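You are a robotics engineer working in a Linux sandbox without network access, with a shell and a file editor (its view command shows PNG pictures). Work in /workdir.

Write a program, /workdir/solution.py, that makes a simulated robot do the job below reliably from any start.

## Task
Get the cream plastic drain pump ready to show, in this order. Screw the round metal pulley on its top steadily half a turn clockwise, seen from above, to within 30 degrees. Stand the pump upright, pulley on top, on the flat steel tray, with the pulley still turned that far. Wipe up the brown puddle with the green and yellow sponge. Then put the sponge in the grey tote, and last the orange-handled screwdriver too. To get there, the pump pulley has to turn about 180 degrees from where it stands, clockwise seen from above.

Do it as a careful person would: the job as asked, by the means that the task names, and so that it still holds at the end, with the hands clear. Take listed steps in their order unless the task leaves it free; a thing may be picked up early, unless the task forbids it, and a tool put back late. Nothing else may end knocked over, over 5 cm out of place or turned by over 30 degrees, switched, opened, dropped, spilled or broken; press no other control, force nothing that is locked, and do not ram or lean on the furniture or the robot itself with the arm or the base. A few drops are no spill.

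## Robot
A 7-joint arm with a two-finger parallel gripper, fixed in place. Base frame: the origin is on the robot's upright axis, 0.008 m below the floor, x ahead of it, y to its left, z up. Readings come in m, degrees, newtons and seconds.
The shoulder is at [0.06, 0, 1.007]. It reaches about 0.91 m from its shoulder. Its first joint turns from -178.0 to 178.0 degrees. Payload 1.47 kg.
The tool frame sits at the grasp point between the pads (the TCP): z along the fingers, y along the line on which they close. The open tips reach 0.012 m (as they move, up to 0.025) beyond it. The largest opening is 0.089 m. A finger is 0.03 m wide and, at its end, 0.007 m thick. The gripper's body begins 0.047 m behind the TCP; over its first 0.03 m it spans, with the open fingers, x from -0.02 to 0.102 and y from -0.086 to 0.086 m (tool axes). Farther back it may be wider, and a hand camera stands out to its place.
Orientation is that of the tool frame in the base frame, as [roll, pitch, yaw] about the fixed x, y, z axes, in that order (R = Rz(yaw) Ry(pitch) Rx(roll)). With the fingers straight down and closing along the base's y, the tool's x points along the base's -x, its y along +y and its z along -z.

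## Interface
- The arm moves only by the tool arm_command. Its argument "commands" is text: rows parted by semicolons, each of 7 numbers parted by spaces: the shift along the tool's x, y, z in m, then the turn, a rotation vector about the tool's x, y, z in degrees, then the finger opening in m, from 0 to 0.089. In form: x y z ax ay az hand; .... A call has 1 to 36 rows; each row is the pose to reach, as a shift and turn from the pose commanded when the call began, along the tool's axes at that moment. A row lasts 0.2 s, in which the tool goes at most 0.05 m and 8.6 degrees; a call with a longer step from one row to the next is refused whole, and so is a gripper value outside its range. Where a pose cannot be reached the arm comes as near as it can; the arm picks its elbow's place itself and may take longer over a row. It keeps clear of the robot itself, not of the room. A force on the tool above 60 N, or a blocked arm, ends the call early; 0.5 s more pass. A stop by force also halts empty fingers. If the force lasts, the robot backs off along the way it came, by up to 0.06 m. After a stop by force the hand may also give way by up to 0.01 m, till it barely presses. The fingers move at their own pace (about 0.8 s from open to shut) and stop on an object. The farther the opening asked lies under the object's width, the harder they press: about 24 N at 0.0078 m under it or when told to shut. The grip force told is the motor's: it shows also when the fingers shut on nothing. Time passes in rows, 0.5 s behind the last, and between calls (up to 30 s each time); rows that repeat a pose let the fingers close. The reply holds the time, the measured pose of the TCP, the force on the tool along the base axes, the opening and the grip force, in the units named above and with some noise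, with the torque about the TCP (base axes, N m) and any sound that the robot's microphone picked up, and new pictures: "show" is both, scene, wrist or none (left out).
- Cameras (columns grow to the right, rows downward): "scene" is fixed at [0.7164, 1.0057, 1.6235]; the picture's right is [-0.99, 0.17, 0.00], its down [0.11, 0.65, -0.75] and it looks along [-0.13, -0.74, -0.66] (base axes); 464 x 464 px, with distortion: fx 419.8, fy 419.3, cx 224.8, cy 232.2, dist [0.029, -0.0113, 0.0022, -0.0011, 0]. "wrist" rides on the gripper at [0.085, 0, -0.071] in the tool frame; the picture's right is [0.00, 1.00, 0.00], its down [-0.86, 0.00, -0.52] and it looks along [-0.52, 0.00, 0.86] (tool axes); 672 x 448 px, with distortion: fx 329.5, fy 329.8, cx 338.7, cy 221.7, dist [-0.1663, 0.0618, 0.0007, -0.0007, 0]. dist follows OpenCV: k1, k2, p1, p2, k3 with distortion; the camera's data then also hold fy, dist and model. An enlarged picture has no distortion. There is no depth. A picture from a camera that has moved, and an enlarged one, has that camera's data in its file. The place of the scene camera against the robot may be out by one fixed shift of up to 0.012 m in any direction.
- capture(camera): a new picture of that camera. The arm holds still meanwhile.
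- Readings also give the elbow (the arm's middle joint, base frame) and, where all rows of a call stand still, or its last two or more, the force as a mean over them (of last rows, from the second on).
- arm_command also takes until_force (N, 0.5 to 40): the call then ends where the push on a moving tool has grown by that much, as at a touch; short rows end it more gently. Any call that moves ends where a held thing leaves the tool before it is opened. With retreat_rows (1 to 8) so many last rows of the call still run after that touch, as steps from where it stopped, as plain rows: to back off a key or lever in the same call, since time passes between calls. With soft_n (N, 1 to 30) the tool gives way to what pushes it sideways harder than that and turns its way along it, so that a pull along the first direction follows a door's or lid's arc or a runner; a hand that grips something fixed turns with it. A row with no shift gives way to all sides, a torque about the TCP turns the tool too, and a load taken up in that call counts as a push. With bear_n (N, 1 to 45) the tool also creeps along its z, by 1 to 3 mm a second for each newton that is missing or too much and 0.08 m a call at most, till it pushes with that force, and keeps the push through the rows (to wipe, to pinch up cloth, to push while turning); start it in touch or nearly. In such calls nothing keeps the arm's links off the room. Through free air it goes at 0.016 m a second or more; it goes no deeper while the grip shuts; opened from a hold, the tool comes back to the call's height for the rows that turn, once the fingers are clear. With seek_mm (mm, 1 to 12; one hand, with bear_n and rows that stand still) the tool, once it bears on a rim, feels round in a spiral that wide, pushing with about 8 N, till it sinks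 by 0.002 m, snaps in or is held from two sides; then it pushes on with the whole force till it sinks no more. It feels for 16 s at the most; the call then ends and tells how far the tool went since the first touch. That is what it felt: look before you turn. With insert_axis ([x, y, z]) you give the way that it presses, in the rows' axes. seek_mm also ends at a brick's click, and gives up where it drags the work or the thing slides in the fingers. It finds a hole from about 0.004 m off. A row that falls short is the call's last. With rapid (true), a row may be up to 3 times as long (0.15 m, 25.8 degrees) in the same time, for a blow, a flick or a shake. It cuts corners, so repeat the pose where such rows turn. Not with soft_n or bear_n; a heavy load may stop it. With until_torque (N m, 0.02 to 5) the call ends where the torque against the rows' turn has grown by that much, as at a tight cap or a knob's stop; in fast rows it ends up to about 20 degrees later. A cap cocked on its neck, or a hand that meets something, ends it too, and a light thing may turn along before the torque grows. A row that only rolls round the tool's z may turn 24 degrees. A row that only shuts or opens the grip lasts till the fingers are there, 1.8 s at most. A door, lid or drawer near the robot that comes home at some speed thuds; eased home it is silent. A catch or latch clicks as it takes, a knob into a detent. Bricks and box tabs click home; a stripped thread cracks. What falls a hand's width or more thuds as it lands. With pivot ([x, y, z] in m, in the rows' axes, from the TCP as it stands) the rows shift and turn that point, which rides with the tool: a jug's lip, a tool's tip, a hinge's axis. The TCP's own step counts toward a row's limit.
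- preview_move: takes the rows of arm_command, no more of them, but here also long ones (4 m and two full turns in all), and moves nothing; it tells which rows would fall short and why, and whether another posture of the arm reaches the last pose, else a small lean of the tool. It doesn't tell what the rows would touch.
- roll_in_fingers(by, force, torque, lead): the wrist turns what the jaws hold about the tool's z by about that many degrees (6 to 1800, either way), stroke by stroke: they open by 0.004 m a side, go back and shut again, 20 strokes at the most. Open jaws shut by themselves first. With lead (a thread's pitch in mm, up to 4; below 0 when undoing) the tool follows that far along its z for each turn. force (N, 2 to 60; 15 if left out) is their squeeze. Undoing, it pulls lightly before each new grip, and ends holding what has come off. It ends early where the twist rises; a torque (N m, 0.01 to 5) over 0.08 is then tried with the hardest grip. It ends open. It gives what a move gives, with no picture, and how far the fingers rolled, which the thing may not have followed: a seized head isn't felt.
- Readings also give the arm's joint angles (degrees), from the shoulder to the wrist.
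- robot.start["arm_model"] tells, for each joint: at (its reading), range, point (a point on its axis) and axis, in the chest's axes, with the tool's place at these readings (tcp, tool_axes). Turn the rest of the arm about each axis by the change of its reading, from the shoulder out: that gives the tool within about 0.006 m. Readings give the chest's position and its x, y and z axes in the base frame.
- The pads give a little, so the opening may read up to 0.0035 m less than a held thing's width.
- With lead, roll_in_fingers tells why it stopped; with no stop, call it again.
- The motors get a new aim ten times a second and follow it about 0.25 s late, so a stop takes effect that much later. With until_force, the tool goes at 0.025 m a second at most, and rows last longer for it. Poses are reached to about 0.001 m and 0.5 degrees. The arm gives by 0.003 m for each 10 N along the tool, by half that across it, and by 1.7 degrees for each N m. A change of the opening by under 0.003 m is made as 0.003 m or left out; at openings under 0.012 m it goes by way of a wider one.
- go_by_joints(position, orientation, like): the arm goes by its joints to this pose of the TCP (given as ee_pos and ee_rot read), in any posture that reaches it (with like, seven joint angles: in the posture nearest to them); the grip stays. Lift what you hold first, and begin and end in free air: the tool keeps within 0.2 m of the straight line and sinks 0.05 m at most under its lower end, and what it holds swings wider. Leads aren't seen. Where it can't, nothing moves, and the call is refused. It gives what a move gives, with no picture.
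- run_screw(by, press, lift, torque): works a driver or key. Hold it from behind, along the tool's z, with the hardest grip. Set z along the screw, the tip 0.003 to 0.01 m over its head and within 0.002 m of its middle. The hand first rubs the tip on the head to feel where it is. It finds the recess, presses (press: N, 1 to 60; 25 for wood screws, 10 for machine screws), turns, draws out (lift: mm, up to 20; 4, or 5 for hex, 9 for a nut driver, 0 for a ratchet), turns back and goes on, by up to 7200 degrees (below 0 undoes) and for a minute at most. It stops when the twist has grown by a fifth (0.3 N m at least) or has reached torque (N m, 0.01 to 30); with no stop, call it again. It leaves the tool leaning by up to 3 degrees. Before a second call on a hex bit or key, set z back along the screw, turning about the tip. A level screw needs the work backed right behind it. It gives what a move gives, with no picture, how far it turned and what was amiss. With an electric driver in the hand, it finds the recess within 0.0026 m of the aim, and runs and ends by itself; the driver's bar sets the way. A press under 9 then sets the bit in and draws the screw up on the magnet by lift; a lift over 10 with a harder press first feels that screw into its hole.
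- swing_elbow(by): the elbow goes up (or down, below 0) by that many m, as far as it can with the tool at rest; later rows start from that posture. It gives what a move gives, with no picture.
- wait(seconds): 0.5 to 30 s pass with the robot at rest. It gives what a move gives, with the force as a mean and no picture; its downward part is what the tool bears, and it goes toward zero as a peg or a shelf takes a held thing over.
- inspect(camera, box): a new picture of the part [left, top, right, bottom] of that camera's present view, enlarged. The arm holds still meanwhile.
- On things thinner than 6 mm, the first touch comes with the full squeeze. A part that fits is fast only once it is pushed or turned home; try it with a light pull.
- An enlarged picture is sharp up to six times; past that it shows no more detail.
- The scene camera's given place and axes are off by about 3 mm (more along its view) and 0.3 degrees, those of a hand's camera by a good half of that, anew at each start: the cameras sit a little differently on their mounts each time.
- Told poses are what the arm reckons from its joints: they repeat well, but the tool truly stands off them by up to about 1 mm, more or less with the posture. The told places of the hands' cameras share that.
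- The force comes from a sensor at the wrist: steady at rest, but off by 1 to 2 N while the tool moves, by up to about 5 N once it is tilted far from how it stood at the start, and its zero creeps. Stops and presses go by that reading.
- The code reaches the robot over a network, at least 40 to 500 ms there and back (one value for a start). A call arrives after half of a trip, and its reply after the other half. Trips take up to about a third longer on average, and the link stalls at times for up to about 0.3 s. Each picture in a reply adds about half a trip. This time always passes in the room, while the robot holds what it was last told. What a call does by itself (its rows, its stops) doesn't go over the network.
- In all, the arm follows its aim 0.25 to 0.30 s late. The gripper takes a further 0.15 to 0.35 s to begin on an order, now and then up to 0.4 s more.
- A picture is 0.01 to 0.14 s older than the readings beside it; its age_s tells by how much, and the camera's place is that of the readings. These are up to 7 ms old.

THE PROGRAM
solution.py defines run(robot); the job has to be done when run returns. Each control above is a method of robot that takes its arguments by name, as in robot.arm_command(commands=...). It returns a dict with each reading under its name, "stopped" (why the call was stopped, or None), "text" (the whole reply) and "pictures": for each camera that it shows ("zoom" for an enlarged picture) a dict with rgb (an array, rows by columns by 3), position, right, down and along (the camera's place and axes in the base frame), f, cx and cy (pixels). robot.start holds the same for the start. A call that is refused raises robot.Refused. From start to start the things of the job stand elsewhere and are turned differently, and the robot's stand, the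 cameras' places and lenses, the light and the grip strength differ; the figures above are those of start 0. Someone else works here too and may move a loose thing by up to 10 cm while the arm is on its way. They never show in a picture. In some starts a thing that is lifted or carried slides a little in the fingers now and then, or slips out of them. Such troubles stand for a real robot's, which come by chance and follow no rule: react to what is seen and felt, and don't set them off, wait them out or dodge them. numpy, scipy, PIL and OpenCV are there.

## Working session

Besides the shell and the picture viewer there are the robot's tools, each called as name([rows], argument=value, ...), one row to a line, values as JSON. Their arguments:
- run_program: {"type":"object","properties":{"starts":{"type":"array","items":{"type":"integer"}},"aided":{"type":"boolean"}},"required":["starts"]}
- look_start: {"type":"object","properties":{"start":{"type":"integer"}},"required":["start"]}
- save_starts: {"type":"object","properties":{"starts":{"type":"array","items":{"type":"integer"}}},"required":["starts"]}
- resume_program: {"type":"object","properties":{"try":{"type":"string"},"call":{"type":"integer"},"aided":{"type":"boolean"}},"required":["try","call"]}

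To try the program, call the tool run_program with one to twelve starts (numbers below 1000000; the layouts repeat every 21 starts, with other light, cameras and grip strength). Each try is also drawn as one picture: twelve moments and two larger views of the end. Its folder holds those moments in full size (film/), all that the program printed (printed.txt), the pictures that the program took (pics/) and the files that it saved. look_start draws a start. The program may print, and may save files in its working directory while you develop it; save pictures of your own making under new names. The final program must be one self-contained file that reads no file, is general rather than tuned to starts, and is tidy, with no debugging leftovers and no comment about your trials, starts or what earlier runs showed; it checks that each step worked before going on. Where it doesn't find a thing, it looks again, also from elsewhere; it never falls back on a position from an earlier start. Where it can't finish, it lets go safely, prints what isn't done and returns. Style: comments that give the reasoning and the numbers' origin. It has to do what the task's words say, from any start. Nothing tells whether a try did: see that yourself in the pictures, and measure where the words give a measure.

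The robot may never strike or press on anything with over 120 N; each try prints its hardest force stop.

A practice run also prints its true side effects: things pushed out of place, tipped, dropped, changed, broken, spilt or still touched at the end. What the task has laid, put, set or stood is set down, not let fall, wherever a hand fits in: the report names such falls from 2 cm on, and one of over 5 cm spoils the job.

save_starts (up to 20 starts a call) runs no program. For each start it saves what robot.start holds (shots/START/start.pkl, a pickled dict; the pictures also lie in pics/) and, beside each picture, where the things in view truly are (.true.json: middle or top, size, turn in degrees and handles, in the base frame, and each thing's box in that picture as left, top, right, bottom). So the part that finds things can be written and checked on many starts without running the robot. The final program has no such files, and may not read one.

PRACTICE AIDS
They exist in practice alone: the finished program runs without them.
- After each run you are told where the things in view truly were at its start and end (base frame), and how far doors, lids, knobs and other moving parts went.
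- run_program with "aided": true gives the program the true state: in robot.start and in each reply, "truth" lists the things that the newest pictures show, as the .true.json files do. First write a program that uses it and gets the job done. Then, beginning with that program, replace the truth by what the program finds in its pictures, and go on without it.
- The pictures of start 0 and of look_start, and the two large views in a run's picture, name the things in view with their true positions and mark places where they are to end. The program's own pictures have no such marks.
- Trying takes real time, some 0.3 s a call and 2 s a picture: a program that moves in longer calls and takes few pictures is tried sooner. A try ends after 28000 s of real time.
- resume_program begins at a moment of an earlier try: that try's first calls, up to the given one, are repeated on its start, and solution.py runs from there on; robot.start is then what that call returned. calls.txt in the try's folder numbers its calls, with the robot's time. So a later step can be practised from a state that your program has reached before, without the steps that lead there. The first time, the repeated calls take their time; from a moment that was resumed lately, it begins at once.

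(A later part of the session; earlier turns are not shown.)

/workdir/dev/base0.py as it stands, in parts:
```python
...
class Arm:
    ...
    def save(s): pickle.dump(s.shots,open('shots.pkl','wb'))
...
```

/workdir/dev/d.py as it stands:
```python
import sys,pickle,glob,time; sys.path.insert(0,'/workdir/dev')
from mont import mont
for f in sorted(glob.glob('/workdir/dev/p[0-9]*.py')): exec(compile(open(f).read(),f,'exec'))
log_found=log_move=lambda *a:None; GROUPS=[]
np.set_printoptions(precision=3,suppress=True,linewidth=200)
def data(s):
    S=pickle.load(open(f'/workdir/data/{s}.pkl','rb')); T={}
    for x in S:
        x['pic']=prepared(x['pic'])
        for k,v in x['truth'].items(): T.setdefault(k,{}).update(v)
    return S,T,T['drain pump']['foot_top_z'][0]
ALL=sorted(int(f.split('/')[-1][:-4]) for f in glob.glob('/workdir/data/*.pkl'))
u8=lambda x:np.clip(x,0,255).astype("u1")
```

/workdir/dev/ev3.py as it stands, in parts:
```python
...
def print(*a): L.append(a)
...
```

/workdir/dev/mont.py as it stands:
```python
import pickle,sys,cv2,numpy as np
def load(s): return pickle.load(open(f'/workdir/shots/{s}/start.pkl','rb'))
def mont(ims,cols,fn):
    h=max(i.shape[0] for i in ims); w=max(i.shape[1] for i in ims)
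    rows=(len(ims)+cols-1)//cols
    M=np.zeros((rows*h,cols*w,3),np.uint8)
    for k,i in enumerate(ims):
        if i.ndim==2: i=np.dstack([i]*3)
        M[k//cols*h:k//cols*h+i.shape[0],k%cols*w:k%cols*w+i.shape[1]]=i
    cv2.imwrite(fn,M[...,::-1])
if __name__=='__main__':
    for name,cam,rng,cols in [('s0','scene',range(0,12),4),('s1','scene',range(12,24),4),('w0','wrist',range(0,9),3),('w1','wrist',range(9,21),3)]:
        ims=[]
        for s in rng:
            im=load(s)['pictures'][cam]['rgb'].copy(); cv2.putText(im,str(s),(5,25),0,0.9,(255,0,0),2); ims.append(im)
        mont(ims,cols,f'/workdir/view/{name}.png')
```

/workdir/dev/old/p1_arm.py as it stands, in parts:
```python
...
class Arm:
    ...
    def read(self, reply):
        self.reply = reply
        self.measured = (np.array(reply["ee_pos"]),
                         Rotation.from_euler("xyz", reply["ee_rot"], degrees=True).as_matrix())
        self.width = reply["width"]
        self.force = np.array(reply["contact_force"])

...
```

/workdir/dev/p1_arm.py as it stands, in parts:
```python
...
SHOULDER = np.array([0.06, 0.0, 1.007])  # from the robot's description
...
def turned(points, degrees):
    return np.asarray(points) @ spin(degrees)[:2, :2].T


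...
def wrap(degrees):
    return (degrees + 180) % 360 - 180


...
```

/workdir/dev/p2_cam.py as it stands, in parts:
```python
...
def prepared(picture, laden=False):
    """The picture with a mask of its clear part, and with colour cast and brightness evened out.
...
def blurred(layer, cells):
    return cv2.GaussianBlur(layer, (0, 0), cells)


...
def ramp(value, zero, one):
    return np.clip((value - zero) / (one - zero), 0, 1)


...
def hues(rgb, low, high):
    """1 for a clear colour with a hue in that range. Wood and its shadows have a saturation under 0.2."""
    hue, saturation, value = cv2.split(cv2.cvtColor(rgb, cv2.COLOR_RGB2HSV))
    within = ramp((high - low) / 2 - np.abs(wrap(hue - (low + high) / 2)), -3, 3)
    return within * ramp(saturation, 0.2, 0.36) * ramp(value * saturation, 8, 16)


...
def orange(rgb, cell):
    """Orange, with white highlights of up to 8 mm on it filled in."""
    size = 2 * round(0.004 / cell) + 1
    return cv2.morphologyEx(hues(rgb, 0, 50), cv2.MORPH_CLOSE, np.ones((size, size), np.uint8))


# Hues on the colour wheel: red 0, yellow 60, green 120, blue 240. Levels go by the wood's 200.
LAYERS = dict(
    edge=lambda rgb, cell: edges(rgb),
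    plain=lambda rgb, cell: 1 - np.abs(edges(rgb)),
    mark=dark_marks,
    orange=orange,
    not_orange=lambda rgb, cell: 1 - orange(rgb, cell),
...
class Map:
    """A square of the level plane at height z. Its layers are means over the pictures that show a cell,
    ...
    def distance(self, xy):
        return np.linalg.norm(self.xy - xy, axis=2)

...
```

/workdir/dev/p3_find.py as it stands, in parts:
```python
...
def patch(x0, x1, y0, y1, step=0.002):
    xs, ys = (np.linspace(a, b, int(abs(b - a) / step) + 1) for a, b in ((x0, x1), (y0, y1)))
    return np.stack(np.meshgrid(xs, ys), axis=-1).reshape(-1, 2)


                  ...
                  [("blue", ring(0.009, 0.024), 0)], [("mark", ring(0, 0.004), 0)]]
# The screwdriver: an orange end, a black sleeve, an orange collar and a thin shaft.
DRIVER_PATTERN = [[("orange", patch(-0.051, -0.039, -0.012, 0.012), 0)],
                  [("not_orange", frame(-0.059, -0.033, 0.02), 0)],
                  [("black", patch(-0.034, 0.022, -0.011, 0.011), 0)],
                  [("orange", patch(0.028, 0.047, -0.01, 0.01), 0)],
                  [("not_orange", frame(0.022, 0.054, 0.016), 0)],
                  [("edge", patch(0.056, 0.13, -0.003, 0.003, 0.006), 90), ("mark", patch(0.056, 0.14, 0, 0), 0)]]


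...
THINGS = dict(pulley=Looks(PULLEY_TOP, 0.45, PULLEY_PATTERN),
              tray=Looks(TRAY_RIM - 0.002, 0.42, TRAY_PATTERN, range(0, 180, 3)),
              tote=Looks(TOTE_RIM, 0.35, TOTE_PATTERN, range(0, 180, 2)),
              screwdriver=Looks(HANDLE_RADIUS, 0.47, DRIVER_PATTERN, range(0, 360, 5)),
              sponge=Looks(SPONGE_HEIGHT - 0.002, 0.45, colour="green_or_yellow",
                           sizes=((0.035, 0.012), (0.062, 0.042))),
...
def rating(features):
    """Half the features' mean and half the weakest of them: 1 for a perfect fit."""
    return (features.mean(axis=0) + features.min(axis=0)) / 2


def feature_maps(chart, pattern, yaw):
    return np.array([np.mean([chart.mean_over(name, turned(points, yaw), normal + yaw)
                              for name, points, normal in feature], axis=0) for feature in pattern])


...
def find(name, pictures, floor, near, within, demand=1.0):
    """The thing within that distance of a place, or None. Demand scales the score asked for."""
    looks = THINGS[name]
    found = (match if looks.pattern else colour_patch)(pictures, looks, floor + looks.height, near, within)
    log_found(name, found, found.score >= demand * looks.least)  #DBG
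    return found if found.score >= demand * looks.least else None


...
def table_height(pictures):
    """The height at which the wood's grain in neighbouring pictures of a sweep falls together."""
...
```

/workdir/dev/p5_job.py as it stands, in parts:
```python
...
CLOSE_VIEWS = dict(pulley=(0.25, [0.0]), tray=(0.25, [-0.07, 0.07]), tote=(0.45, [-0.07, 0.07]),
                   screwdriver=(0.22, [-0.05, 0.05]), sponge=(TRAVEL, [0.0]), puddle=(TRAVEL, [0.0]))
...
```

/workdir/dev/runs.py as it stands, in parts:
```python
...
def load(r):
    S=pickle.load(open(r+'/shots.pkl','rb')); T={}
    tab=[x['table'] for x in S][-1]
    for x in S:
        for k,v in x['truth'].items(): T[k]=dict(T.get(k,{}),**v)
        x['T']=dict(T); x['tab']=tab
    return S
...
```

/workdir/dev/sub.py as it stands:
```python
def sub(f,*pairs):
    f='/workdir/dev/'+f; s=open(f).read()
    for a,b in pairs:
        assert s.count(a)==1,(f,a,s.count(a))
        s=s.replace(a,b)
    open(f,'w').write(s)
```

View /workdir/runs/020_start96/film.png

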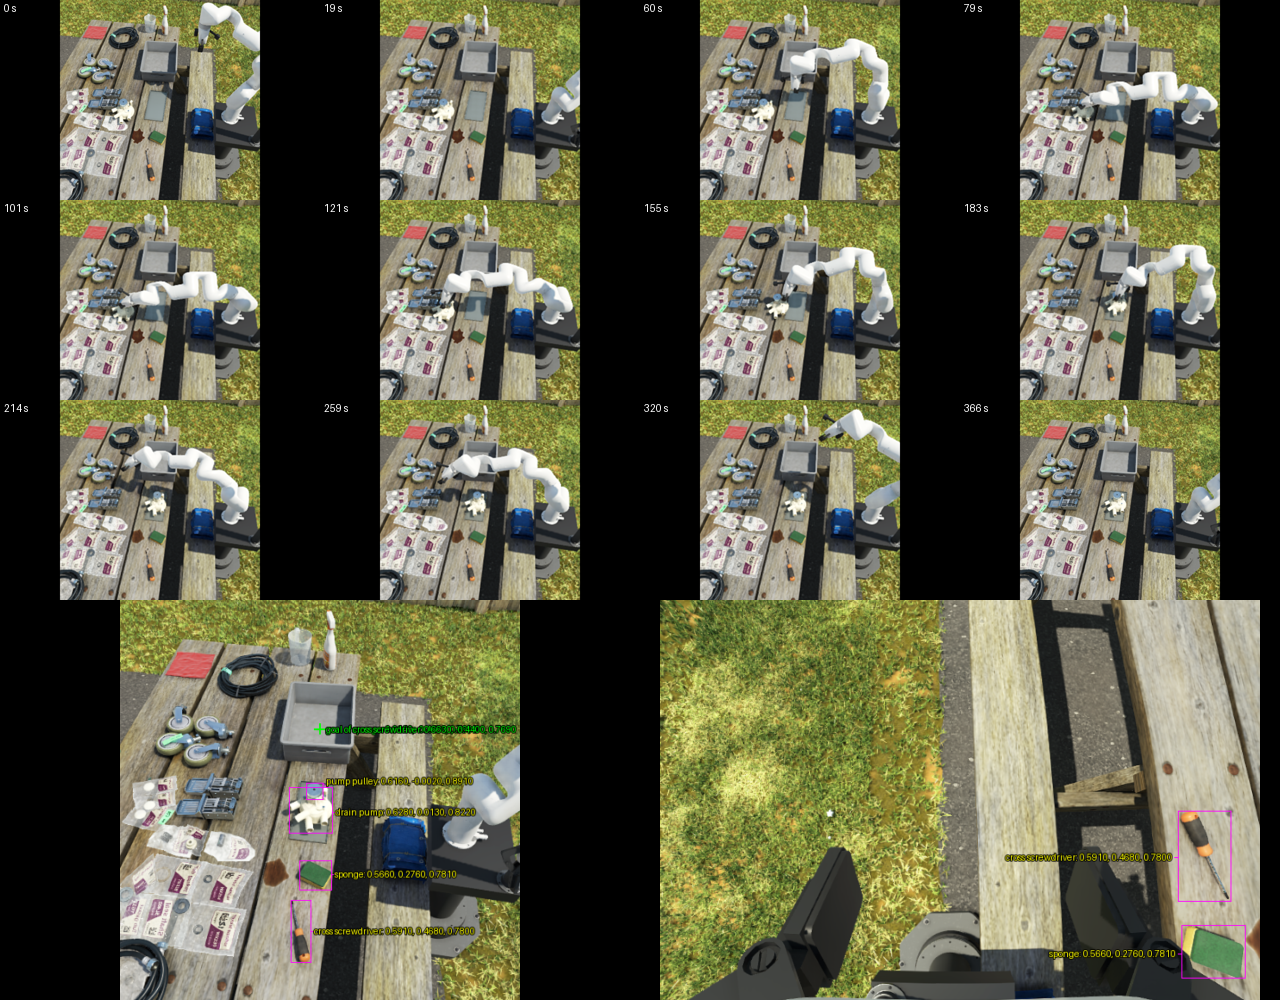

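```bash
cd /workdir && cat dev/runs.py; cat runs/020_start96/pics/004_wrist.json; echo; cat runs/020_start96/calls.txt | awk '{print $1,$2,$4}' | grep capture | tr '\n' ';'; python3 - <<'E'
import json,glob,numpy as np
for f in sorted(glob.glob('/workdir/runs/020_start96/pics/*_wrist.json')):
    j=json.load(open(f)); print(f[-14:-11],np.round(j['position'],2).tolist(),end=' | ')
E
```

```text
exec(open('/workdir/dev/d.py').read())
NAME=dict(pulley='pump pulley',tray='steel tray inside',tote='sale box',screwdriver='cross screwdriver',sponge='sponge')
def load(r):
    S=pickle.load(open(r+'/shots.pkl','rb')); T={}
    tab=[x['table'] for x in S][-1]
    for x in S:
        for k,v in x['truth'].items(): T[k]=dict(T.get(k,{}),**v)
        x['T']=dict(T); x['tab']=tab
    return S
def true(T,n):
    t=T[NAME[n]]
    c=np.array(t.get('top',t.get('centre')))
    if n=='pulley': return np.array(t['handles'][0][:2]),0,t['handles'][0][2]+.01
    if n=='screwdriver': h=np.array(t['handles'][0]); return h[:2]+.006*heading(t['yaw']),t['yaw'],h[2]+.002
    if n=='sponge': k=np.array(t['corners']); return c[:2],angle_of(k[2]-k[1]) if np.linalg.norm((k[2]-k[1])[:2])>.075 else angle_of(k[1]-k[0]),c[2]+.014
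    return c[:2],t['yaw']+90*(n=='tray'),c[2]
RUNS=sorted(glob.glob('/workdir/runs/01[01]_*'))
{"position": [0.0596, -0.4859, 1.3669], "right": [-1.0, 0.0027, -0.0001], "down": [0.0026, 0.9826, -0.1855], "along": [-0.0004, -0.1855, -0.9826], "f": 329.5, "cx": 338.7, "cy": 221.7, "fy": 329.8, "dist": [-0.1663, 0.0618, 0.0007, -0.0007, 0], "model": "radial", "age_s": 0.026}
3 6.3 capture;5 8.5 capture;7 10.6 capture;9 12.7 capture;11 14.8 capture;13 16.9 capture;15 19.1 capture;17 48.7 capture;19 50.2 capture;25 61.6 capture;27 62.6 capture;30 65.8 capture;32 70.0 capture;48 107.6 capture;50 108.6 capture;52 110.9 capture;54 112.4 capture;56 114.7 capture;59 117.0 capture;61 121.3 capture;70 134.8 capture;72 136.3 capture;74 138.4 capture;76 139.3 capture;79 141.6 capture;81 145.9 capture;90 158.3 capture;92 159.8 capture;94 161.5 capture;96 162.6 capture;99 164.9 capture;101 169.2 capture;115 187.8 capture;117 189.3 capture;119 190.8 capture;125 198.9 capture;127 199.8 capture;129 203.1 capture;131 204.6 capture;133 210.6 capture;135 214.2 capture;137 215.7 capture;139 219.1 capture;141 222.0 capture;143 230.0 capture;145 232.1 capture;147 234.2 capture;149 236.3 capture;151 239.2 capture;153 241.3 capture;155 244.2 capture;158 260.6 capture;160 262.8 capture;162 265.6 capture;164 267.9 capture;166 275.8 capture;168 277.9 capture;170 280.0 capture;172 282.1 capture;174 284.2 capture;176 287.1 capture;178 289.2 capture;181 305.9 capture;183 308.0 capture;185 316.1 capture;187 318.2 capture;189 320.3 capture;191 322.4 capture;193 324.6 capture;195 326.7 capture;197 328.8 capture;200 344.3 capture;202 345.6 capture;204 353.5 capture;206 355.7 capture;208 358.0 capture;210 360.1 capture;212 362.2 capture;214 364.3 capture;216 366.4 capture;000 [0.27, -0.24, 1.25] | 004 [0.06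, -0.49, 1.37] | 006 [0.3, -0.42, 1.37] | 008 [0.48, -0.24, 1.37] | 011 [0.55, 0.0, 1.37] | 013 [0.48, 0.24, 1.37] | 015 [0.3, 0.42, 1.37] | 018 [0.06, 0.48, 1.37] | 021 [0.58, -0.07, 1.12] | 023 [0.58, 0.07, 1.12] | 031 [0.81, 0.09, 1.12] | 033 [0.81, 0.09, 1.12] | 037 [0.82, 0.08, 1.09] | 039 [0.84, 0.1, 1.01] | 061 [0.81, 0.1, 1.12] | 063 [0.81, 0.09, 1.12] | 065 [0.58, -0.06, 1.12] | 067 [0.58, 0.07, 1.12] | 070 [0.81, 0.1, 1.12] | 073 [0.88, 0.1, 1.08] | 076 [0.89, 0.1, 0.99] | 086 [0.59, -0.07, 1.12] | 089 [0.59, 0.07, 1.12] | 091 [0.72, 0.06, 1.12] | 093 [0.76, 0.06, 1.12] | 096 [0.83, 0.07, 1.08] | 099 [0.85, 0.07, 0.99] | 109 [0.59, -0.07, 1.12] | 111 [0.59, 0.06, 1.12] | 113 [0.67, 0.03, 1.12] | 115 [0.72, 0.04, 1.12] | 119 [0.79, 0.04, 1.08] | 121 [0.81, 0.05, 0.99] | 137 [0.58, -0.07, 1.12] | 139 [0.58, 0.07, 1.12] | 141 [0.59, -0.0, 1.12] | 148 [0.58, -0.0, 1.12] | 150 [0.58, -0.0, 1.12] | 153 [0.56, -0.44, 1.32] | 155 [0.63, -0.34, 1.32] | 157 [0.69, 0.27, 1.07] | 160 [0.89, -0.18, 1.09] | 162 [0.91, -0.09, 1.09] | 164 [0.81, -0.24, 1.3] | 166 [0.85, 0.0, 1.29] | 169 [0.06, -0.49, 1.37] | 171 [0.31, -0.42, 1.37] | 173 [0.48, -0.24, 1.37] | 175 [0.55, -0.0, 1.37] | 177 [0.48, 0.24, 1.37] | 179 [0.3, 0.42, 1.37] | 182 [0.06, 0.48, 1.37] | 186 [0.9, -0.18, 1.09] | 188 [0.91, -0.09, 1.09] | 190 [0.81, -0.25, 1.3] | 192 [0.85, -0.0, 1.29] | 195 [0.06, -0.49, 1.37] | 197 [0.31, -0.42, 1.37] | 199 [0.48, -0.24, 1.37] | 201 [0.55, -0.0, 1.37] | 203 [0.48, 0.24, 1.37] | 205 [0.3, 0.42, 1.37] | 207 [0.06, 0.48, 1.37] | 211 [0.9, -0.18, 1.09] | 213 [0.91, -0.09, 1.09] | 215 [0.06, -0.49, 1.37] | 217 [0.31, -0.42, 1.37] | 220 [0.48, -0.24, 1.37] | 222 [0.55, 0.0, 1.37] | 224 [0.48, 0.24, 1.37] | 226 [0.3, 0.42, 1.37] | 228 [0.06, 0.48, 1.37] | 232 [0.89, -0.2, 1.09] |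 234 [0.91, -0.11, 1.09] | 236 [0.06, -0.49, 1.37] | 238 [0.31, -0.42, 1.37] | 240 [0.48, -0.24, 1.37] | 242 [0.55, -0.0, 1.37] | 245 [0.48, 0.24, 1.37] | 247 [0.3, 0.42, 1.37] | 249 [0.06, 0.48, 1.37] | 
```

```bash
cd /workdir && cat dev/d.py; cat > dev/t20.py <<'E'
exec(open('/workdir/dev/runs.py').read())
import json
from PIL import Image
def pic(run,k):
    b=f'/workdir/runs/{run}/pics/{k:03d}_wrist'
    j=json.load(open(b+'.json')); p={a:(np.array(v) if isinstance(v,list) else v) for a,v in j.items()}
    p['rgb']=np.array(Image.open(b+'.png').convert('RGB')); return p
if __name__=='__main__':
  run='020_start96'
  for ks in ([4,6,8,11,13,15,18],[169,171,173,175,177,179,182],[236,238,240,242,245,247,249]):
    P=[prepared(pic(run,k)) for k in ks]
    z=0.765
    f=find('screwdriver',P,z,SHOULDER[:2],1.05,-9); print(f,np.round(GROUPS,2))
    g=find('screwdriver',P,z,np.array([.58,.5]),.1,-9); print('   true',g,np.round(GROUPS,2))
  ims=[]
  for t in (f,g):
    m=Map(P,t.xy,.17,z+.016,.001)
    row=[np.clip(rgb*seen[...,None],0,255).astype(np.uint8) for rgb,seen in m.views if seen[170,170]]
    ims.append(np.hstack((row+[row[0]*0]*4)[:4]))
  Image.fromarray(np.vstack(ims)).save('/workdir/view/a.png')
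E
python3 dev/t20.py
```

```text
import sys,pickle,glob,time; sys.path.insert(0,'/workdir/dev')
from mont import mont
for f in sorted(glob.glob('/workdir/dev/p[0-9]*.py')): exec(compile(open(f).read(),f,'exec'))
log_found=log_move=lambda *a:None; GROUPS=[]
np.set_printoptions(precision=3,suppress=True,linewidth=200)
def data(s):
    S=pickle.load(open(f'/workdir/data/{s}.pkl','rb')); T={}
    for x in S:
        x['pic']=prepared(x['pic'])
        for k,v in x['truth'].items(): T.setdefault(k,{}).update(v)
    return S,T,T['drain pump']['foot_top_z'][0]
ALL=sorted(int(f.split('/')[-1][:-4]) for f in glob.glob('/workdir/data/*.pkl'))
u8=lambda x:np.clip(x,0,255).astype("u1")
Found(xy=array([ 0.995, -0.148]), yaw=268.3648513977282, score=0.5313472151756287, points=None, half=None) [0.68 0.78 0.42 0.6  0.78 0.61 0.08]
   true Found(xy=array([0.57 , 0.515]), yaw=290.5599229415793, score=0.482420414686203, points=None, half=None) [0.81 0.8  0.94 0.99 0.72 0.22 0.06]
Found(xy=array([ 0.995, -0.152]), yaw=268.5161638610333, score=0.5282593369483948, points=None, half=None) [0.7  0.76 0.42 0.6  0.77 0.6  0.08]
   true Found(xy=array([0.57 , 0.514]), yaw=290.6818554632135, score=0.49423861503601074, points=None, half=None) [0.85 0.81 0.94 0.99 0.71 0.23 0.07]
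Found(xy=array([ 0.995, -0.177]), yaw=268.6124241145691, score=0.5491498112678528, points=None, half=None) [0.63 0.76 0.46 0.61 0.75 0.6  0.02]
   true Found(xy=array([0.569, 0.514]), yaw=291.3735042700427, score=0.4812243580818176, points=None, half=None) [0.83 0.81 0.94 0.99 0.71 0.21 0.06]
```

View /workdir/view/a.png

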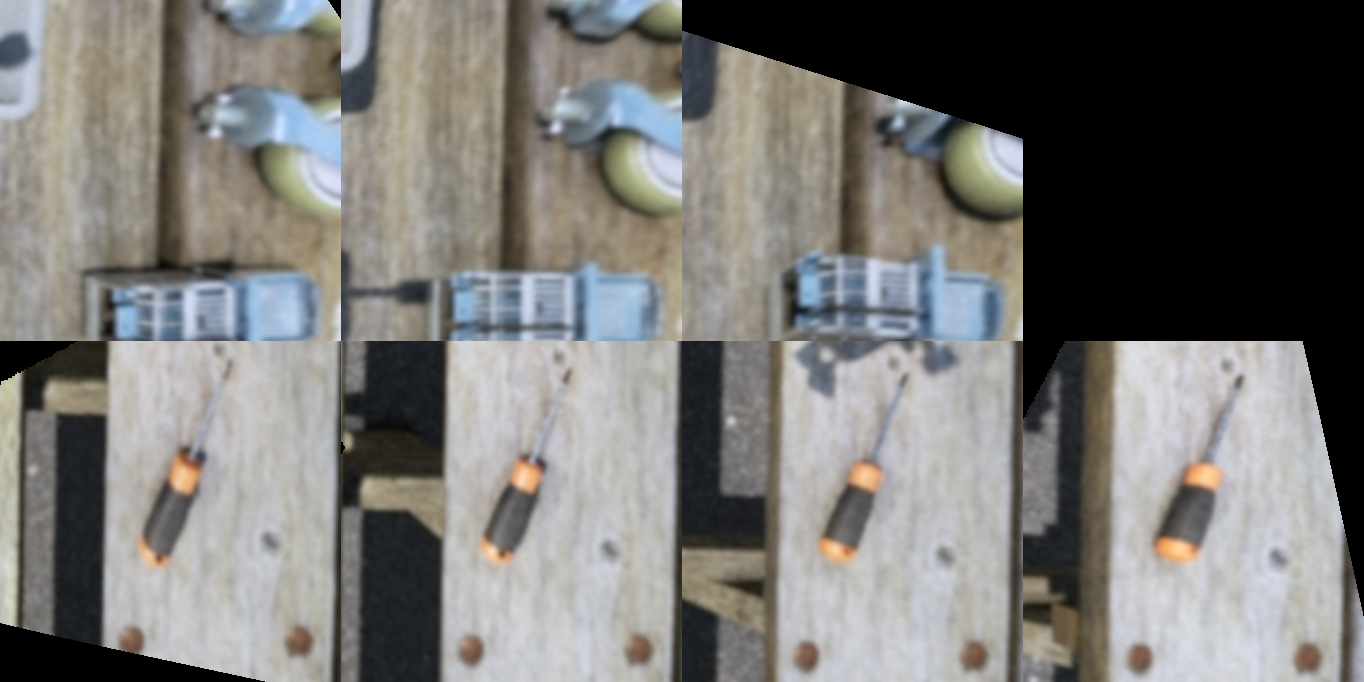

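```bash
cd /workdir && ls runs | sed 's/_.*//' | uniq -c | tr '\n' ' '; ls runs/*/shots.pkl | wc -l; du -sh runs data; df -h /workdir | tail -1; cat dev/p1_arm.py
```

```text
      1 003       1 004       1 005       1 006       1 007      12 008       2 009       4 010      12 011       6 012       6 013       4 014       6 015      12 016       2 017       6 018      12 019      12 020 87
6.2G	runs
135M	data
/dev/vda        252G  7.9G   74G  10% /
"""Get the drain pump ready to show.

In order: turn the pulley half a turn clockwise, stand the pump on the tray, wipe up the puddle,
put the sponge in the tote, then the screwdriver.

Everything is found with the wrist camera. Its pictures are redrawn as maps seen from above at the
height of the face that is looked for, where each thing has its true size and shape. Much of the
work lies at the edge of the arm's reach, so grips are planned with a leaning hand, against a model
of the arm's reach and of the room round the hand. Each step is a loop of look, act and look again:
a thing that was moved or has slipped is simply found anew, and a step ends only once it is seen or
felt to be done.

Lengths are in m, angles in degrees, forces in N, all in the base frame unless said otherwise.
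"""
from dataclasses import dataclass, replace
from functools import lru_cache
from itertools import product

import cv2
import numpy as np
from scipy import ndimage, optimize
from scipy.spatial import KDTree
from scipy.spatial.transform import Rotation

# ------------------------------------------------------------------ the arm

SHOULDER = np.array([0.06, 0.0, 1.007])  # from the robot's description
OPEN = 0.089  # the largest opening
# From the arm's model: the wrist's centre lies this far behind the TCP and beside the tool's axis,
# and upper arm and forearm (0.2977 + 0.3511) hold it this far from the shoulder at the most.
WRIST_BACK, WRIST_ASIDE, FULL_STRETCH = 0.2468, 0.076, 0.6488
# Near full stretch the elbow has to swing fast for a small step of the tool, so some slack is kept:
# a little for slow moves, more for travel.
HARD_STRETCH, EASY_STRETCH = FULL_STRETCH - 0.005, FULL_STRETCH - 0.009

ORIGIN = np.zeros(2)
UP = np.array([0.0, 0.0, 1.0])
FINGERS_DOWN = np.diag([1.0, -1.0, -1.0])  # with the camera on the side of +x


def heading(degrees):
    return np.array([np.cos(np.radians(degrees)), np.sin(np.radians(degrees))])


def spin(degrees):
    cos, sin = heading(degrees)
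    return np.array([[cos, -sin, 0.0], [sin, cos, 0.0], [0.0, 0.0, 1.0]])


def turned(points, degrees):
    return np.asarray(points) @ spin(degrees)[:2, :2].T


def angle_of(vector):
    return float(np.degrees(np.arctan2(vector[1], vector[0])))


def wrap(degrees):
    return (degrees + 180) % 360 - 180


def bearing(point):
    return angle_of(point[:2] - SHOULDER[:2])


def radius(point):
    return float(np.linalg.norm(point[:2] - SHOULDER[:2]))


def at(xy, z):
    """A place, or an array of places, at that height."""
    return np.concatenate([xy[..., :2], np.full_like(xy[..., :1], z)], axis=-1)


def polar(degrees, distance, z):
    return at(SHOULDER[:2] + distance * heading(degrees), z)


def hand(yaw, lean=0.0, bank=0.0):
    """Tool axes with the camera's side toward yaw, the fingers leaning that way and banked to the left."""
    return Rotation.from_euler("ZXY", [yaw, bank, -lean], degrees=True).as_matrix() @ FINGERS_DOWN


def turn_between(a, b):
    return float(np.degrees(Rotation.from_matrix(a.T @ b).magnitude()))


def stretch(position, axes):
    """How far the wrist's centre is from the shoulder in the best posture for this pose."""
    arm = position - WRIST_BACK * axes[:, 2] - SHOULDER
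    along = arm @ axes[:, 2]
    across = np.sqrt(np.maximum(np.sum(arm * arm, axis=-1) - along ** 2, 0))
    return np.hypot(along, across - WRIST_ASIDE)


def drawn_in(position, axes, limit=EASY_STRETCH):
    """The position, moved level toward the shoulder until it is within reach."""
    while stretch(position, axes) > limit and radius(position) > 0.3:
        position = polar(bearing(position), radius(position) - 0.002, position[2])
    return position


def to_arc(position, axes):
    """A pose as bearing, radius, height, and the hand's tilt and roll against that bearing.

    A straight line in these numbers swings round the shoulder and never winds up the wrist.
    """
    turn = bearing(position)
    local = spin(-turn) @ axes
    swing = Rotation.align_vectors([local[:, 2]], [-UP])[0]
    roll = angle_of(swing.inv().apply(local[:, 0]))
    return np.array([turn, radius(position), position[2], *swing.as_rotvec()[:2], roll])


def from_arc(arc):
    swing = Rotation.from_rotvec([arc[3], arc[4], 0.0]).as_matrix()
    return polar(*arc[:3]), spin(arc[0]) @ swing @ spin(arc[5]) @ FINGERS_DOWN


class Arm:
    """Moves to poses in the base frame. Each move returns why it ended early, or None.

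    Rows count from the pose last commanded, which differs from the measured one under load, so
    the commanded pose is kept here.
    """

    def __init__(self, robot):
        self.robot = robot
        self.reply = robot.start
        self.position, self.axes = self.measured()
        self.opening = OPEN

    def measured(self):
        return (np.array(self.reply["ee_pos"]),
                Rotation.from_euler("xyz", self.reply["ee_rot"], degrees=True).as_matrix())

    def follow(self, poses, **options):
        for first in range(0, len(poses), 36):  # a call takes 36 rows
            part = poses[first:first + 36]
            rows = [[*self.axes.T @ (position - self.position),
                     *Rotation.from_matrix(self.axes.T @ axes).as_rotvec(degrees=True), self.opening]
                    for position, axes in part]
            text = "; ".join(" ".join(f"{value:.5f}" for value in row) for row in rows)
            self.reply = self.robot.arm_command(commands=text, **options)
            stopped = self.reply["stopped"] or (None if self.is_at(*part[-1]) else "fell short")
            if stopped:
                self.settle_on([(self.position, self.axes)] + part)
                log_move(self, stopped)  #DBG
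                return stopped
            self.position, self.axes = part[-1]
            log_move(self, stopped)  #DBG
        return None

    def is_at(self, position, axes):
        """Within 8 mm and 3 degrees, twice what the arm gives under the loads of this job."""
        now = self.measured()
        return np.linalg.norm(now[0] - position) < 0.008 and turn_between(now[1], axes) < 3

    def settle_on(self, poses):
        """After a stop the arm is commanded to the place on its path where it halted."""
        position, axes = self.measured()
        places = []
        for (p0, a0), (p1, a1) in zip(poses, poses[1:]):
            turn = Rotation.from_matrix(a0.T @ a1).as_rotvec()
            for share in np.linspace(0, 1, 41):
                p, a = p0 + share * (p1 - p0), a0 @ Rotation.from_rotvec(share * turn).as_matrix()
                # Poses are reached to 1 mm and 0.5 degrees, so a degree counts as 2 mm.
                places.append((np.hypot(np.linalg.norm(p - position), 0.002 * turn_between(a, axes)), p, a))
        miss, *pose = min(places, key=lambda place: place[0])
        self.position, self.axes = pose if miss < 0.004 else (position, axes)

    def line(self, position, step=0.02, **options):
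        """Straight there with the hand as it is, in rows of that length at most."""
        count = int(np.linalg.norm(position - self.position) / step) + 1
        return self.follow([(p, self.axes) for p in np.linspace(self.position, position, count + 1)[1:]], **options)

    def arc(self, position, axes, step=0.04):
        """Round the shoulder to a pose, in rows under the limits of 0.05 m and 8.6 degrees."""
        begin, end = to_arc(self.position, self.axes), to_arc(position, axes)
        change = end - begin
        length = np.linalg.norm([np.radians(change[0]) * max(begin[1], end[1]), change[1], change[2]])
        turn = abs(change[0]) + np.degrees(np.hypot(change[3], change[4])) + abs(change[5])
        count = int(max(length / step, turn / 8)) + 1
        poses = [from_arc(begin + change * k / count) for k in range(1, count + 1)]
        return self.follow([(drawn_in(*pose), pose[1]) for pose in poses])

    def fingers(self, opening):
        self.opening = opening
        return self.follow([(self.position, self.axes)])

    def cramped(self):
        """Whether the arm has drifted into a flipped wrist or a twisted shoulder, which cost reach."""
        joints = self.reply["joint angles"]
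        return joints[5] < -10 or max(abs(joints[2]), abs(joints[4])) > 100

    def unfold(self, position, axes):
        """Go to a pose in the plain posture: elbow up, no twist in the arm, wrist bent downward."""
        try:
            self.reply = self.robot.go_by_joints(
                position=position.tolist(),
                orientation=Rotation.from_matrix(axes).as_euler("xyz", degrees=True).tolist(),
                like=[bearing(position), 0, 0, 100, 0, 60, 0])
            self.position, self.axes = (position, axes) if self.is_at(position, axes) else self.measured()
            log_move(self, "UNFOLD")  #DBG
        except self.robot.Refused:  # no safe way by the joints: keep the posture
            print("UNFOLD refused")  #DBG
            self.arc(position, axes)

    def grips(self):
        """Whether the fingers press on something. Free ones read about 0 N, and on nothing they meet."""
        return self.reply["width"] > 0.002 and self.reply["finger_force"] > 2

    def upward_force(self):
        """The force on the tool at rest, where the sensor is steady."""
        self.reply = self.robot.wait(seconds=0.5)
        return self.reply["contact_force"][2]
```

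```bash
cd /workdir && cat > dev/mkset.py <<'E'
# one file per start: first survey and the first close view of each thing, with the places as confirmed by the run
exec(open('/workdir/dev/t20.py').read().split("if __name__")[0])
import os
os.makedirs('/workdir/set',exist_ok=True)
for r in sorted(glob.glob('/workdir/runs/0*')):
    s=int(r.split('start')[1]); n=int(r.split('/')[-1][:3])
    if n<10 or os.path.exists(f'/workdir/set/{s}.pkl'): continue
    if os.path.exists(r+'/shots.pkl'):
        S=pickle.load(open(r+'/shots.pkl','rb'))
        if len(S)<10 or 'survey' not in S[0]['tag']: continue
        tab=S[-1]['table']; sv=[x['pic'] for x in S[:7]]
        where={k:(v[0],v[1]) for k,v in S[6]['found']}
        views={}
        for k,x in enumerate(S[7:],7):
            for name,f in x['found']:
                if name not in views and f and 'locate' in x['tag'] and 'survey' not in x['tag'] and np.linalg.norm(f[0]-where[name][0])<.03:
                    c=len(CLOSE_VIEWS[name][1]); views[name]=([y['pic'] for y in S[k-c+1:k+1] if y is x or not y['found']],f[0],f[1])
    else:
        ks=sorted(int(f[-14:-11]) for f in glob.glob(r+'/pics/*_wrist.json'))[1:]
        A=[pic(r.split('/')[-1],k) for k in ks]; sv=A[:7]; P=[prepared(p) for p in sv]
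        tab=table_height(P); where={}
        for name in THINGS:
            f=find(name,P,tab,*((np.array([.57,.51]),.1) if (s,name)==(96,'screwdriver') else (SHOULDER[:2],1.05)),-9); where[name]=(f.xy,f.yaw)
        views={}
    pickle.dump(dict(start=s,survey=sv,table=tab,where=where,views=views),open(f'/workdir/set/{s}.pkl','wb'))
    print(s,len(views),end='; ',flush=True)
E
python3 dev/mkset.py; ls set | wc -l
```

```text
0 6; 14 6; 18 6; 5 6; 1 6; 11 6; 13 6; 16 6; 2 6; 3 6; 4 6; 6 6; 7 6; 8 6; 9 6; 12 6; 15 6; 17 6; 19 6; 20 5; 10 6; 40 6; 41 6; 44 6; 46 6; 47 5; 50 6; 42 6; 43 6; 45 6; 48 6; 49 6; 51 6; 53 6; 55 6; 56 6; 58 6; 59 6; 60 6; 52 6; 54 6; 57 6; 61 6; 80 6; 81 6; 101 6; 102 6; 123 6; 67 6; 69 6; 70 6; 74 6; 76 6; 77 6; 79 6; 82 6; 83 6; 103 0; 122 0; 144 0; 84 0; 86 0; 87 0; 89 0; 92 0; 93 0; 95 0; 96 0; 98 0; 69
```

```bash
cd /workdir && cat > dev/t21.py <<'E'
exec(open('/workdir/dev/runs.py').read())
import matplotlib; matplotlib.use('Agg'); import matplotlib.pyplot as plt
O=[];B=[];W=[];per=[]
for f in sorted(glob.glob('/workdir/set/*.pkl')):
    D=pickle.load(open(f,'rb'))
    sets=[(D['survey'],*D['where']['screwdriver'])]+([D['views']['screwdriver']] if 'screwdriver' in D['views'] else [])
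    for i,(pics,xy,yaw) in enumerate(sets):
        P=[prepared(p) for p in pics]; m=Map(P,xy,.08,D['table']+.016,.004)
        for rgb,seen in m.views:
            hsv=cv2.cvtColor(rgb,cv2.COLOR_RGB2HSV)
            def get(pts):
                ix=np.round((turned(pts,yaw)+xy-m.xy[0,0])/.004).astype(int); return hsv[ix[:,1],ix[:,0]][seen[ix[:,1],ix[:,0]]]
            o=get(patch(.032,.043,-.006,.006)); b=get(patch(-.028,.016,-.007,.007))
            if len(o)>20: O.append([D['start'],i,*np.median(o,0)])
            if len(b)>60: B.append([D['start'],i,*np.median(b,0)])
        if i==0:
            m=Map(P,np.array([.8,0]),.3,D['table']+.016,.004)
            for rgb,seen in m.views[2:5]:
                hsv=cv2.cvtColor(rgb,cv2.COLOR_RGB2HSV); k=seen&(hues(rgb,0,50)>.5)&(m.distance(xy)>.08)&(m.distance(D['where']['sponge'][0])>.08)
                W.append(hsv[k][::20])
O,B,W=np.array(O),np.array(B),np.vstack(W)
fig,ax=plt.subplots(1,2,figsize=(13,6))
ax[0].plot(W[:,2],W[:,1],'.',ms=1,c='brown'); ax[0].plot(O[:,4],O[:,3],'.',c='orange'); ax[0].plot(B[:,4],B[:,3],'k.'); ax[0].set_xlabel('value'); ax[0].set_ylabel('sat')
ax[1].plot(W[:,0],W[:,1],'.',ms=1,c='brown'); ax[1].plot(O[:,2],O[:,3],'.',c='orange'); ax[1].set_xlim(0,60)
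plt.savefig('/workdir/view/a.png',dpi=80)
E
python3 dev/t21.py 2>&1 | tail -3
```

```text
    import matplotlib; matplotlib.use('Agg'); import matplotlib.pyplot as plt
    ^^^^^^^^^^^^^^^^^
ModuleNotFoundError: No module named 'matplotlib'
```

```bash
cd /workdir && python3 - <<'E'
s=open('dev/t21.py').read()
s=s.replace("import matplotlib; matplotlib.use('Agg'); import matplotlib.pyplot as plt\n","")
s=s[:s.index('fig,ax')]+'''
q=[0,1,5,25,50,75,95,99,100]
for n,A in (('orange',O[:,2:]),('black',B[:,2:]),('wood',W)):
    print(n,len(A))
    for lab,v in (('hue',wrap(A[:,0])),('sat',A[:,1]),('val',A[:,2]),('chroma',A[:,1]*A[:,2])): print('  ',lab,np.percentile(v,q).round(2))
print(O[np.argsort(O[:,3]*O[:,4])[:14]].round(2))
print(O[np.argsort(O[:,4])[:8]].round(2))
'''
open('dev/t21.py','w').write(s)
E
python3 dev/t21.py
```

```text
orange 342
   hue [ 9.51 13.58 20.94 27.86 30.34 33.08 35.94 41.61 47.59]
   sat [0.29 0.31 0.35 0.42 0.46 0.5  0.58 0.62 0.64]
   val [ 96.73 114.39 154.22 200.66 215.6  227.92 246.57 259.6  281.57]
   chroma [ 40.4   52.58  63.86  86.61  97.95 107.91 129.22 138.98 144.22]
black 340
   hue [-178.87 -169.98 -158.4  -146.5  -139.39 -112.74   90.53  164.41  176.24]
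   sat [0.01 0.01 0.01 0.02 0.04 0.06 0.27 0.32 0.42]
   val [ 33.22  40.75  48.41  73.72  83.18  92.51 107.49 116.34 167.25]
   chroma [ 0.79  0.99  1.16  2.05  3.34  4.96 12.95 16.53 69.56]
wood 3616
   hue [ 1.6   7.05 12.07 21.43 28.98 38.95 46.45 48.97 49.95]
   sat [0.28 0.28 0.29 0.32 0.4  0.63 0.76 0.81 0.87]
   val [ 24.73  35.26  45.01  70.68  85.11 102.66 138.89 165.3  229.22]
   chroma [ 12.03  13.63  16.08  25.24  40.85  54.53  74.05  87.06 114.2 ]
[[ 60.     1.    12.72   0.4  102.14]
 [ 48.     1.    18.9    0.45  96.73]
 [ 69.     1.    14.71   0.42 119.01]
 [ 77.     1.    11.28   0.45 115.59]
 [ 12.     0.    47.59   0.29 183.35]
 [ 14.     1.    21.71   0.49 112.25]
 [  8.     1.    14.67   0.45 123.1 ]
 [ 12.     1.     9.51   0.45 123.64]
 [ 54.     1.    18.69   0.48 114.85]
 [102.     1.    14.09   0.47 120.9 ]
 [ 18.     1.    13.64   0.5  114.07]
 [123.     1.    13.54   0.49 121.03]
 [ 10.     1.    34.53   0.32 188.52]
 [  6.     1.    17.36   0.52 116.22]]
[[ 48.     1.    18.9    0.45  96.73]
 [ 60.     1.    12.72   0.4  102.14]
 [ 14.     1.    21.71   0.49 112.25]
 [ 18.     1.    13.64   0.5  114.07]
 [ 54.     1.    18.69   0.48 114.85]
 [ 77.     1.    11.28   0.45 115.59]
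 [  6.     1.    17.36   0.52 116.22]
 [ 69.     1.    14.71   0.42 119.01]]
```

```bash
cd /workdir && cat > dev/ev3.py <<'E'
# usage: ev3.py thing [patchfile] ; scores on the set, also with harsher pictures
import os; os.environ['OMP_NUM_THREADS']=os.environ['OPENBLAS_NUM_THREADS']='1'
exec(open('/workdir/dev/runs.py').read())
cv2.setNumThreads(1)
from multiprocessing import Pool
EXC=[None]; _best=Map.best
def best(self,score,allowed):
    if EXC[0] is not None and self.cell>.003: allowed=allowed&(self.distance(EXC[0])>0.07)
    return _best(self,score,allowed)
Map.best=best
wr=lambda d,p:(d+p/2)%p-p/2
n=sys.argv[1]; AUG=sys.argv[2].split(',')
if len(sys.argv)>3: exec(open(sys.argv[3]).read())
def aug(p,a):
    x=p['rgb'].astype(np.float32); g=x.mean(2,keepdims=True)
    if a=='sat': x=g+(x-g)*1.2
    if a=='pale': x=g+(x-g)*.85
    if a=='blur': x=cv2.GaussianBlur(x,(0,0),.8)
    if a=='bright': x=x*1.15
    return dict(p,rgb=np.clip(x,0,255))
def one(fn):
    D=pickle.load(open(fn,'rb')); out=[]
    for a in AUG:
        for kind,(pics,c,y) in [('survey',(D['survey'],*D['where'][n]))]+([('view',D['views'][n])] if n in D['views'] else []):
            P=[prepared(aug(p,a)) for p in pics]
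            near,w=(SHOULDER[:2],1.05) if kind=='survey' else (c,.13)
            EXC[0]=None; f=find(n,P,D['table'],c+.001,.04,-9); G=np.round(GROUPS,2); EXC[0]=c; g=find(n,P,D['table'],near,w,-9); H=np.round(GROUPS,2)
            e=turned(f.xy-c,-y)*1000
            out.append((kind+' '+a,D['start'],f.score,g.score,e[0],e[1],0 if n in('pulley','puddle') else wr(f.yaw-y,360 if n=='screwdriver' else 180),G,H,g.xy))
    return out
if __name__=='__main__':
    with Pool(2) as p: R=sum(p.map(one,sorted(glob.glob('/workdir/set/*.pkl')),1),[])
    pickle.dump(R,open(f'/tmp/ev3_{n}.pkl','wb'))
    for kind in sorted({q[0] for q in R}):
        Q=[q for q in R if q[0]==kind]
        A=np.array([q[2:7] for q in Q]); print(n,kind,len(Q),'true',np.percentile(A[:,0],[0,10,50]).round(2),'false',np.percentile(A[:,1],[50,90,100]).round(2),'err min',A[:,2:].min(0).round(1),'max',A[:,2:].max(0).round(1))
        if len(Q[0][7]): print('   feature min',np.min([q[7] for q in Q],0))
        for q in sorted(Q,key=lambda q:q[2]-q[3])[:2]: print('     ',q[1],np.round(q[2:4],2),q[7],q[8],q[9])
E
time python3 dev/ev3.py screwdriver none
```

```text
screwdriver survey none 69 true [0.48 0.6  0.65] false [0.43 0.51 0.59] err min [-4.9 -9.6 -4.2] max [2.4 3.1 4.6]
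   feature min [0.52 0.55 0.82 0.8  0.55 0.22 0.03]
      96 [0.48 0.53] [0.8  0.8  0.93 0.99 0.71 0.22 0.06] [0.68 0.77 0.42 0.6  0.78 0.6  0.08] [ 0.996 -0.148]
      12 [0.61 0.56] [0.62 0.87 0.93 0.9  0.8  0.46 0.11] [0.57 0.77 0.52 0.48 0.81 0.66 0.09] [ 0.99  -0.155]
screwdriver view none 57 true [0.52 0.61 0.77] false [0.33 0.38 0.42] err min [-2.6 -4.9 -5.1] max [0.4 4.9 2.9]
   feature min [0.77 0.9  0.98 0.76 0.8  0.22 0.1 ]
      50 [0.6  0.42] [0.93 0.97 0.98 0.96 0.96 0.35 0.1 ] [0.19 0.97 0.91 0.35 0.86 0.61 0.03] [0.131 0.661]
      80 [0.52 0.32] [0.89 0.98 0.99 0.89 0.97 0.22 0.12] [0.   1.   0.97 0.   1.   0.89 0.11] [0.298 0.843]
real	5m4.225s
user	9m50.051s
sys	0m6.717s
```

```bash
cd /workdir && cat > dev/t22.py <<'E'
import sys; sys.argv=['x','screwdriver','none']
exec(open('/workdir/dev/ev3.py').read().split("def one")[0])
def mk(c0,c1):
    def f(rgb,cell):
        size = 2 * round(0.004 / cell) + 1
        return cv2.morphologyEx(hues(rgb, 0, 50)*ramp(np.ptp(rgb,axis=2),c0,c1), cv2.MORPH_CLOSE, np.ones((size, size), np.uint8))
    return f
for k,c in dict(a=(20,40),b=(28,48)).items():
    LAYERS['o'+k]=mk(*c); LAYERS['n'+k]=(lambda f:lambda r,c:1-f(r,c))(mk(*c))
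def steel(rgb,cell):
    red=np.log(rgb[...,0]+20); return ramp(blurred(red,.007/cell)-red,0,.12)
LAYERS['steel']=steel
D0=DRIVER_PATTERN
F=list(D0)
for k in 'ab': F+=[[(dict(orange='o'+k,not_orange='n'+k)[f[0][0]],)+f[0][1:]] for f in (D0[0],D0[1],D0[3],D0[4])]
F+=[[('steel',patch(.056,.14,0,0),0)]]
V=dict(old=lambda m:m[:6],noshaft=lambda m:m[:5],a=lambda m:m[[6,7,2,8,9,5]],b=lambda m:m[[10,11,2,12,13,5]],
       a_no=lambda m:m[[6,7,2,8,9]],b_no=lambda m:m[[10,11,2,12,13]],a_steel=lambda m:m[[6,7,2,8,9,14]],b_steel=lambda m:m[[10,11,2,12,13,14]],
       a_pool=lambda m:np.array([m[6],m[2],m[8],(m[7]+m[9]+2*m[5])/4]),
       b_pool=lambda m:np.array([m[10],m[2],m[12],(m[11]+m[13]+2*m[5])/4]))
def one(fn):
    D=pickle.load(open(fn,'rb')); out=[]
    for kind,(pics,c,y) in [('survey',(D['survey'],*D['where'][n]))]+([('view',D['views'][n])] if n in D['views'] else []):
        P=[prepared(p) for p in pics]
        near,w=(SHOULDER[:2],1.05) if kind=='survey' else (c,.13)
        m=Map(P,near,w+.15,D['table']+.016,.004); T=m.distance(c)<.015; X=(m.distance(near)<w)&(m.distance(c)>.07)
        r={k:[0,0] for k in V}
        for yaw in range(0,360,5):
            M=feature_maps(m,F,yaw); MT=M[:,T]; MX=M[:,X&(M[3]>.2)]
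            for k,v in V.items():
                r[k]=np.maximum(r[k],[rating(v(MT)).max(),rating(v(MX)).max(initial=0)])
        out.append((kind,D['start'],r))
    return out
if __name__=='__main__':
    with Pool(2) as p: R=sum(p.map(one,sorted(glob.glob('/workdir/set/*.pkl')),1),[])
    for kind in ('survey','view'):
        for k in V:
            A=np.array([r[k] for a,s,r in R if a==kind]); S=[s for a,s,r in R if a==kind]
            print(kind,k,'true',np.percentile(A[:,0],[0,10,50]).round(2),'false',np.percentile(A[:,1],[50,90,100]).round(2),'least margin',(A[:,0]-A[:,1]).min().round(2),S[(A[:,0]-A[:,1]).argmin()])
E
time python3 dev/t22.py
```

```text
survey old true [0.48 0.59 0.65] false [0.44 0.53 0.59] least margin -0.07 96
survey noshaft true [0.64 0.73 0.78] false [0.51 0.56 0.6 ] least margin 0.13 76
survey a true [0.48 0.6  0.65] false [0.39 0.47 0.51] least margin 0.09 96
survey b true [0.48 0.6  0.65] false [0.37 0.46 0.49] least margin 0.12 96
survey a_no true [0.64 0.74 0.8 ] false [0.49 0.55 0.6 ] least margin 0.13 76
survey b_no true [0.63 0.75 0.81] false [0.47 0.53 0.6 ] least margin 0.12 76
survey a_steel true [0.57 0.61 0.74] false [0.42 0.51 0.57] least margin 0.05 57
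survey b_steel true [0.57 0.62 0.74] false [0.4  0.5  0.57] least margin 0.05 57
survey a_pool true [0.61 0.7  0.74] false [0.41 0.47 0.54] least margin 0.18 12
survey b_pool true [0.6  0.7  0.74] false [0.38 0.46 0.54] least margin 0.18 12
view old true [0.53 0.63 0.77] false [0.33 0.39 0.46] least margin 0.19 50
view noshaft true [0.76 0.91 0.95] false [0.37 0.45 0.62] least margin 0.13 2
view a true [0.53 0.62 0.77] false [0.31 0.34 0.37] least margin 0.23 80
view b true [0.53 0.62 0.76] false [0.31 0.34 0.36] least margin 0.23 80
view a_no true [0.75 0.88 0.94] false [0.35 0.39 0.63] least margin 0.11 2
view b_no true [0.74 0.86 0.92] false [0.35 0.38 0.61] least margin 0.13 2
view a_steel true [0.68 0.76 0.83] false [0.33 0.36 0.54] least margin 0.18 2
view b_steel true [0.68 0.75 0.82] false [0.33 0.36 0.52] least margin 0.2 2
view a_pool true [0.71 0.77 0.83] false [0.27 0.31 0.51] least margin 0.2 2
view b_pool true [0.7  0.76 0.82] false [0.26 0.31 0.5 ] least margin 0.2 2
real	9m14.513s
user	18m5.412s
sys	0m4.111s
```

```bash
cd /workdir && mkdir -p dev/old/v4 && cp dev/p[0-9]*.py dev/old/v4/ && python3 - <<'E'
exec(open('dev/sub.py').read())
sub('p2_cam.py',('''    """Orange, with white highlights of up to 8 mm on it filled in."""
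    size = 2 * round(0.004 / cell) + 1
    return cv2.morphologyEx(hues(rgb, 0, 50), cv2.MORPH_CLOSE, np.ones((size, size), np.uint8))
''','''    """Orange, with white highlights of up to 8 mm on it filled in.

    Even in shadow its red is 40 levels over its blue, which tells it from the dull brown of wood.
    """
    size = 2 * round(0.004 / cell) + 1
    vivid = hues(rgb, 0, 50) * ramp(rgb[..., 0] - rgb[..., 2], 24, 42)
    return cv2.morphologyEx(vivid, cv2.MORPH_CLOSE, np.ones((size, size), np.uint8))
'''))
sub('p3_find.py',('''# The screwdriver: an orange end, a black sleeve, an orange collar and a thin shaft.
''','''# The screwdriver: an orange end, a black sleeve, an orange collar and a thin shaft. Bright steel may
# barely show on pale wood, so a third of that feature only asks that the orange stops there.
SHAFT = patch(0.056, 0.14, 0, 0)
'''),('''                  [("edge", patch(0.056, 0.13, -0.003, 0.003, 0.006), 90), ("mark", patch(0.056, 0.14, 0, 0), 0)]]
''','''                  [("edge", patch(0.056, 0.13, -0.003, 0.003, 0.006), 90), ("mark", SHAFT, 0),
                   ("not_orange", SHAFT, 0)]]
'''))
E
cat dev/t13.py; time python3 dev/ev3.py screwdriver none
```

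```text
import sys,glob,pickle,numpy as np
src=''.join(l for f in sorted(glob.glob('/workdir/dev/p[0-9]*.py')) for l in open(f) if '#DBG' not in l); exec(src)
E=[]
for d in sorted(glob.glob('/workdir/runs/01[1-4]_*')):
    S=pickle.load(open(d+'/shots.pkl','rb')); o=[]
    for k,s in enumerate(S):
        f=[x for x in s.get('found',[]) if x[0]=='screwdriver']
        if not f or 'survey' in s['tag'] or not f[0][1]: continue
        xy,yaw,sc=f[0][1]; T=s['truth'].get('cross screwdriver')
        if not T or sc<.47: continue
        p=xy+.08*heading(yaw); c=np.array(T['centre'][:2]); l=turned(p-c,-T['yaw']); h=turned(xy-c,-T['yaw'])
        o.append('%.0f/%.0f/%.0f'%(1000*l[0]-30,1000*h[1],1000*l[1])); E.append(l[1])
    print(d[-11:],*o)
print(np.percentile(np.abs(E),[50,90,95,100]))
screwdriver survey none 69 true [0.62 0.71 0.74] false [0.44 0.48 0.5 ] err min [-5.3 -9.6 -4.1] max [2.6 3.1 4.5]
   feature min [0.5  0.59 0.83 0.81 0.6  0.48 0.02]
      76 [0.62 0.46] [0.5  0.85 0.86 0.89 0.71 0.59 0.05] [0.56 0.89 0.35 0.45 0.7  0.41 0.  ] [0.87 0.1 ]
      96 [0.63 0.45] [0.8  0.81 0.93 0.99 0.74 0.48 0.05] [0.46 0.97 0.4  0.47 0.94 0.31 0.01] [0.729 0.654]
screwdriver view none 57 true [0.67 0.73 0.83] false [0.33 0.36 0.47] err min [-2.8 -6.1 -5.1] max [0.5 5.2 3.7]
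   feature min [0.74 0.93 0.98 0.76 0.79 0.48 0.09]
      80 [0.67 0.33] [0.86 0.99 0.99 0.89 0.97 0.48 0.1 ] [0.8  0.95 0.83 0.   1.   0.42 0.01] [0.279 0.864]
      17 [0.68 0.33] [0.79 0.98 0.99 0.93 0.95 0.51 0.1 ] [0.78 0.93 0.83 0.   1.   0.43 0.02] [0.281 0.865]
real	5m40.675s
user	11m5.182s
sys	0m7.306s
```

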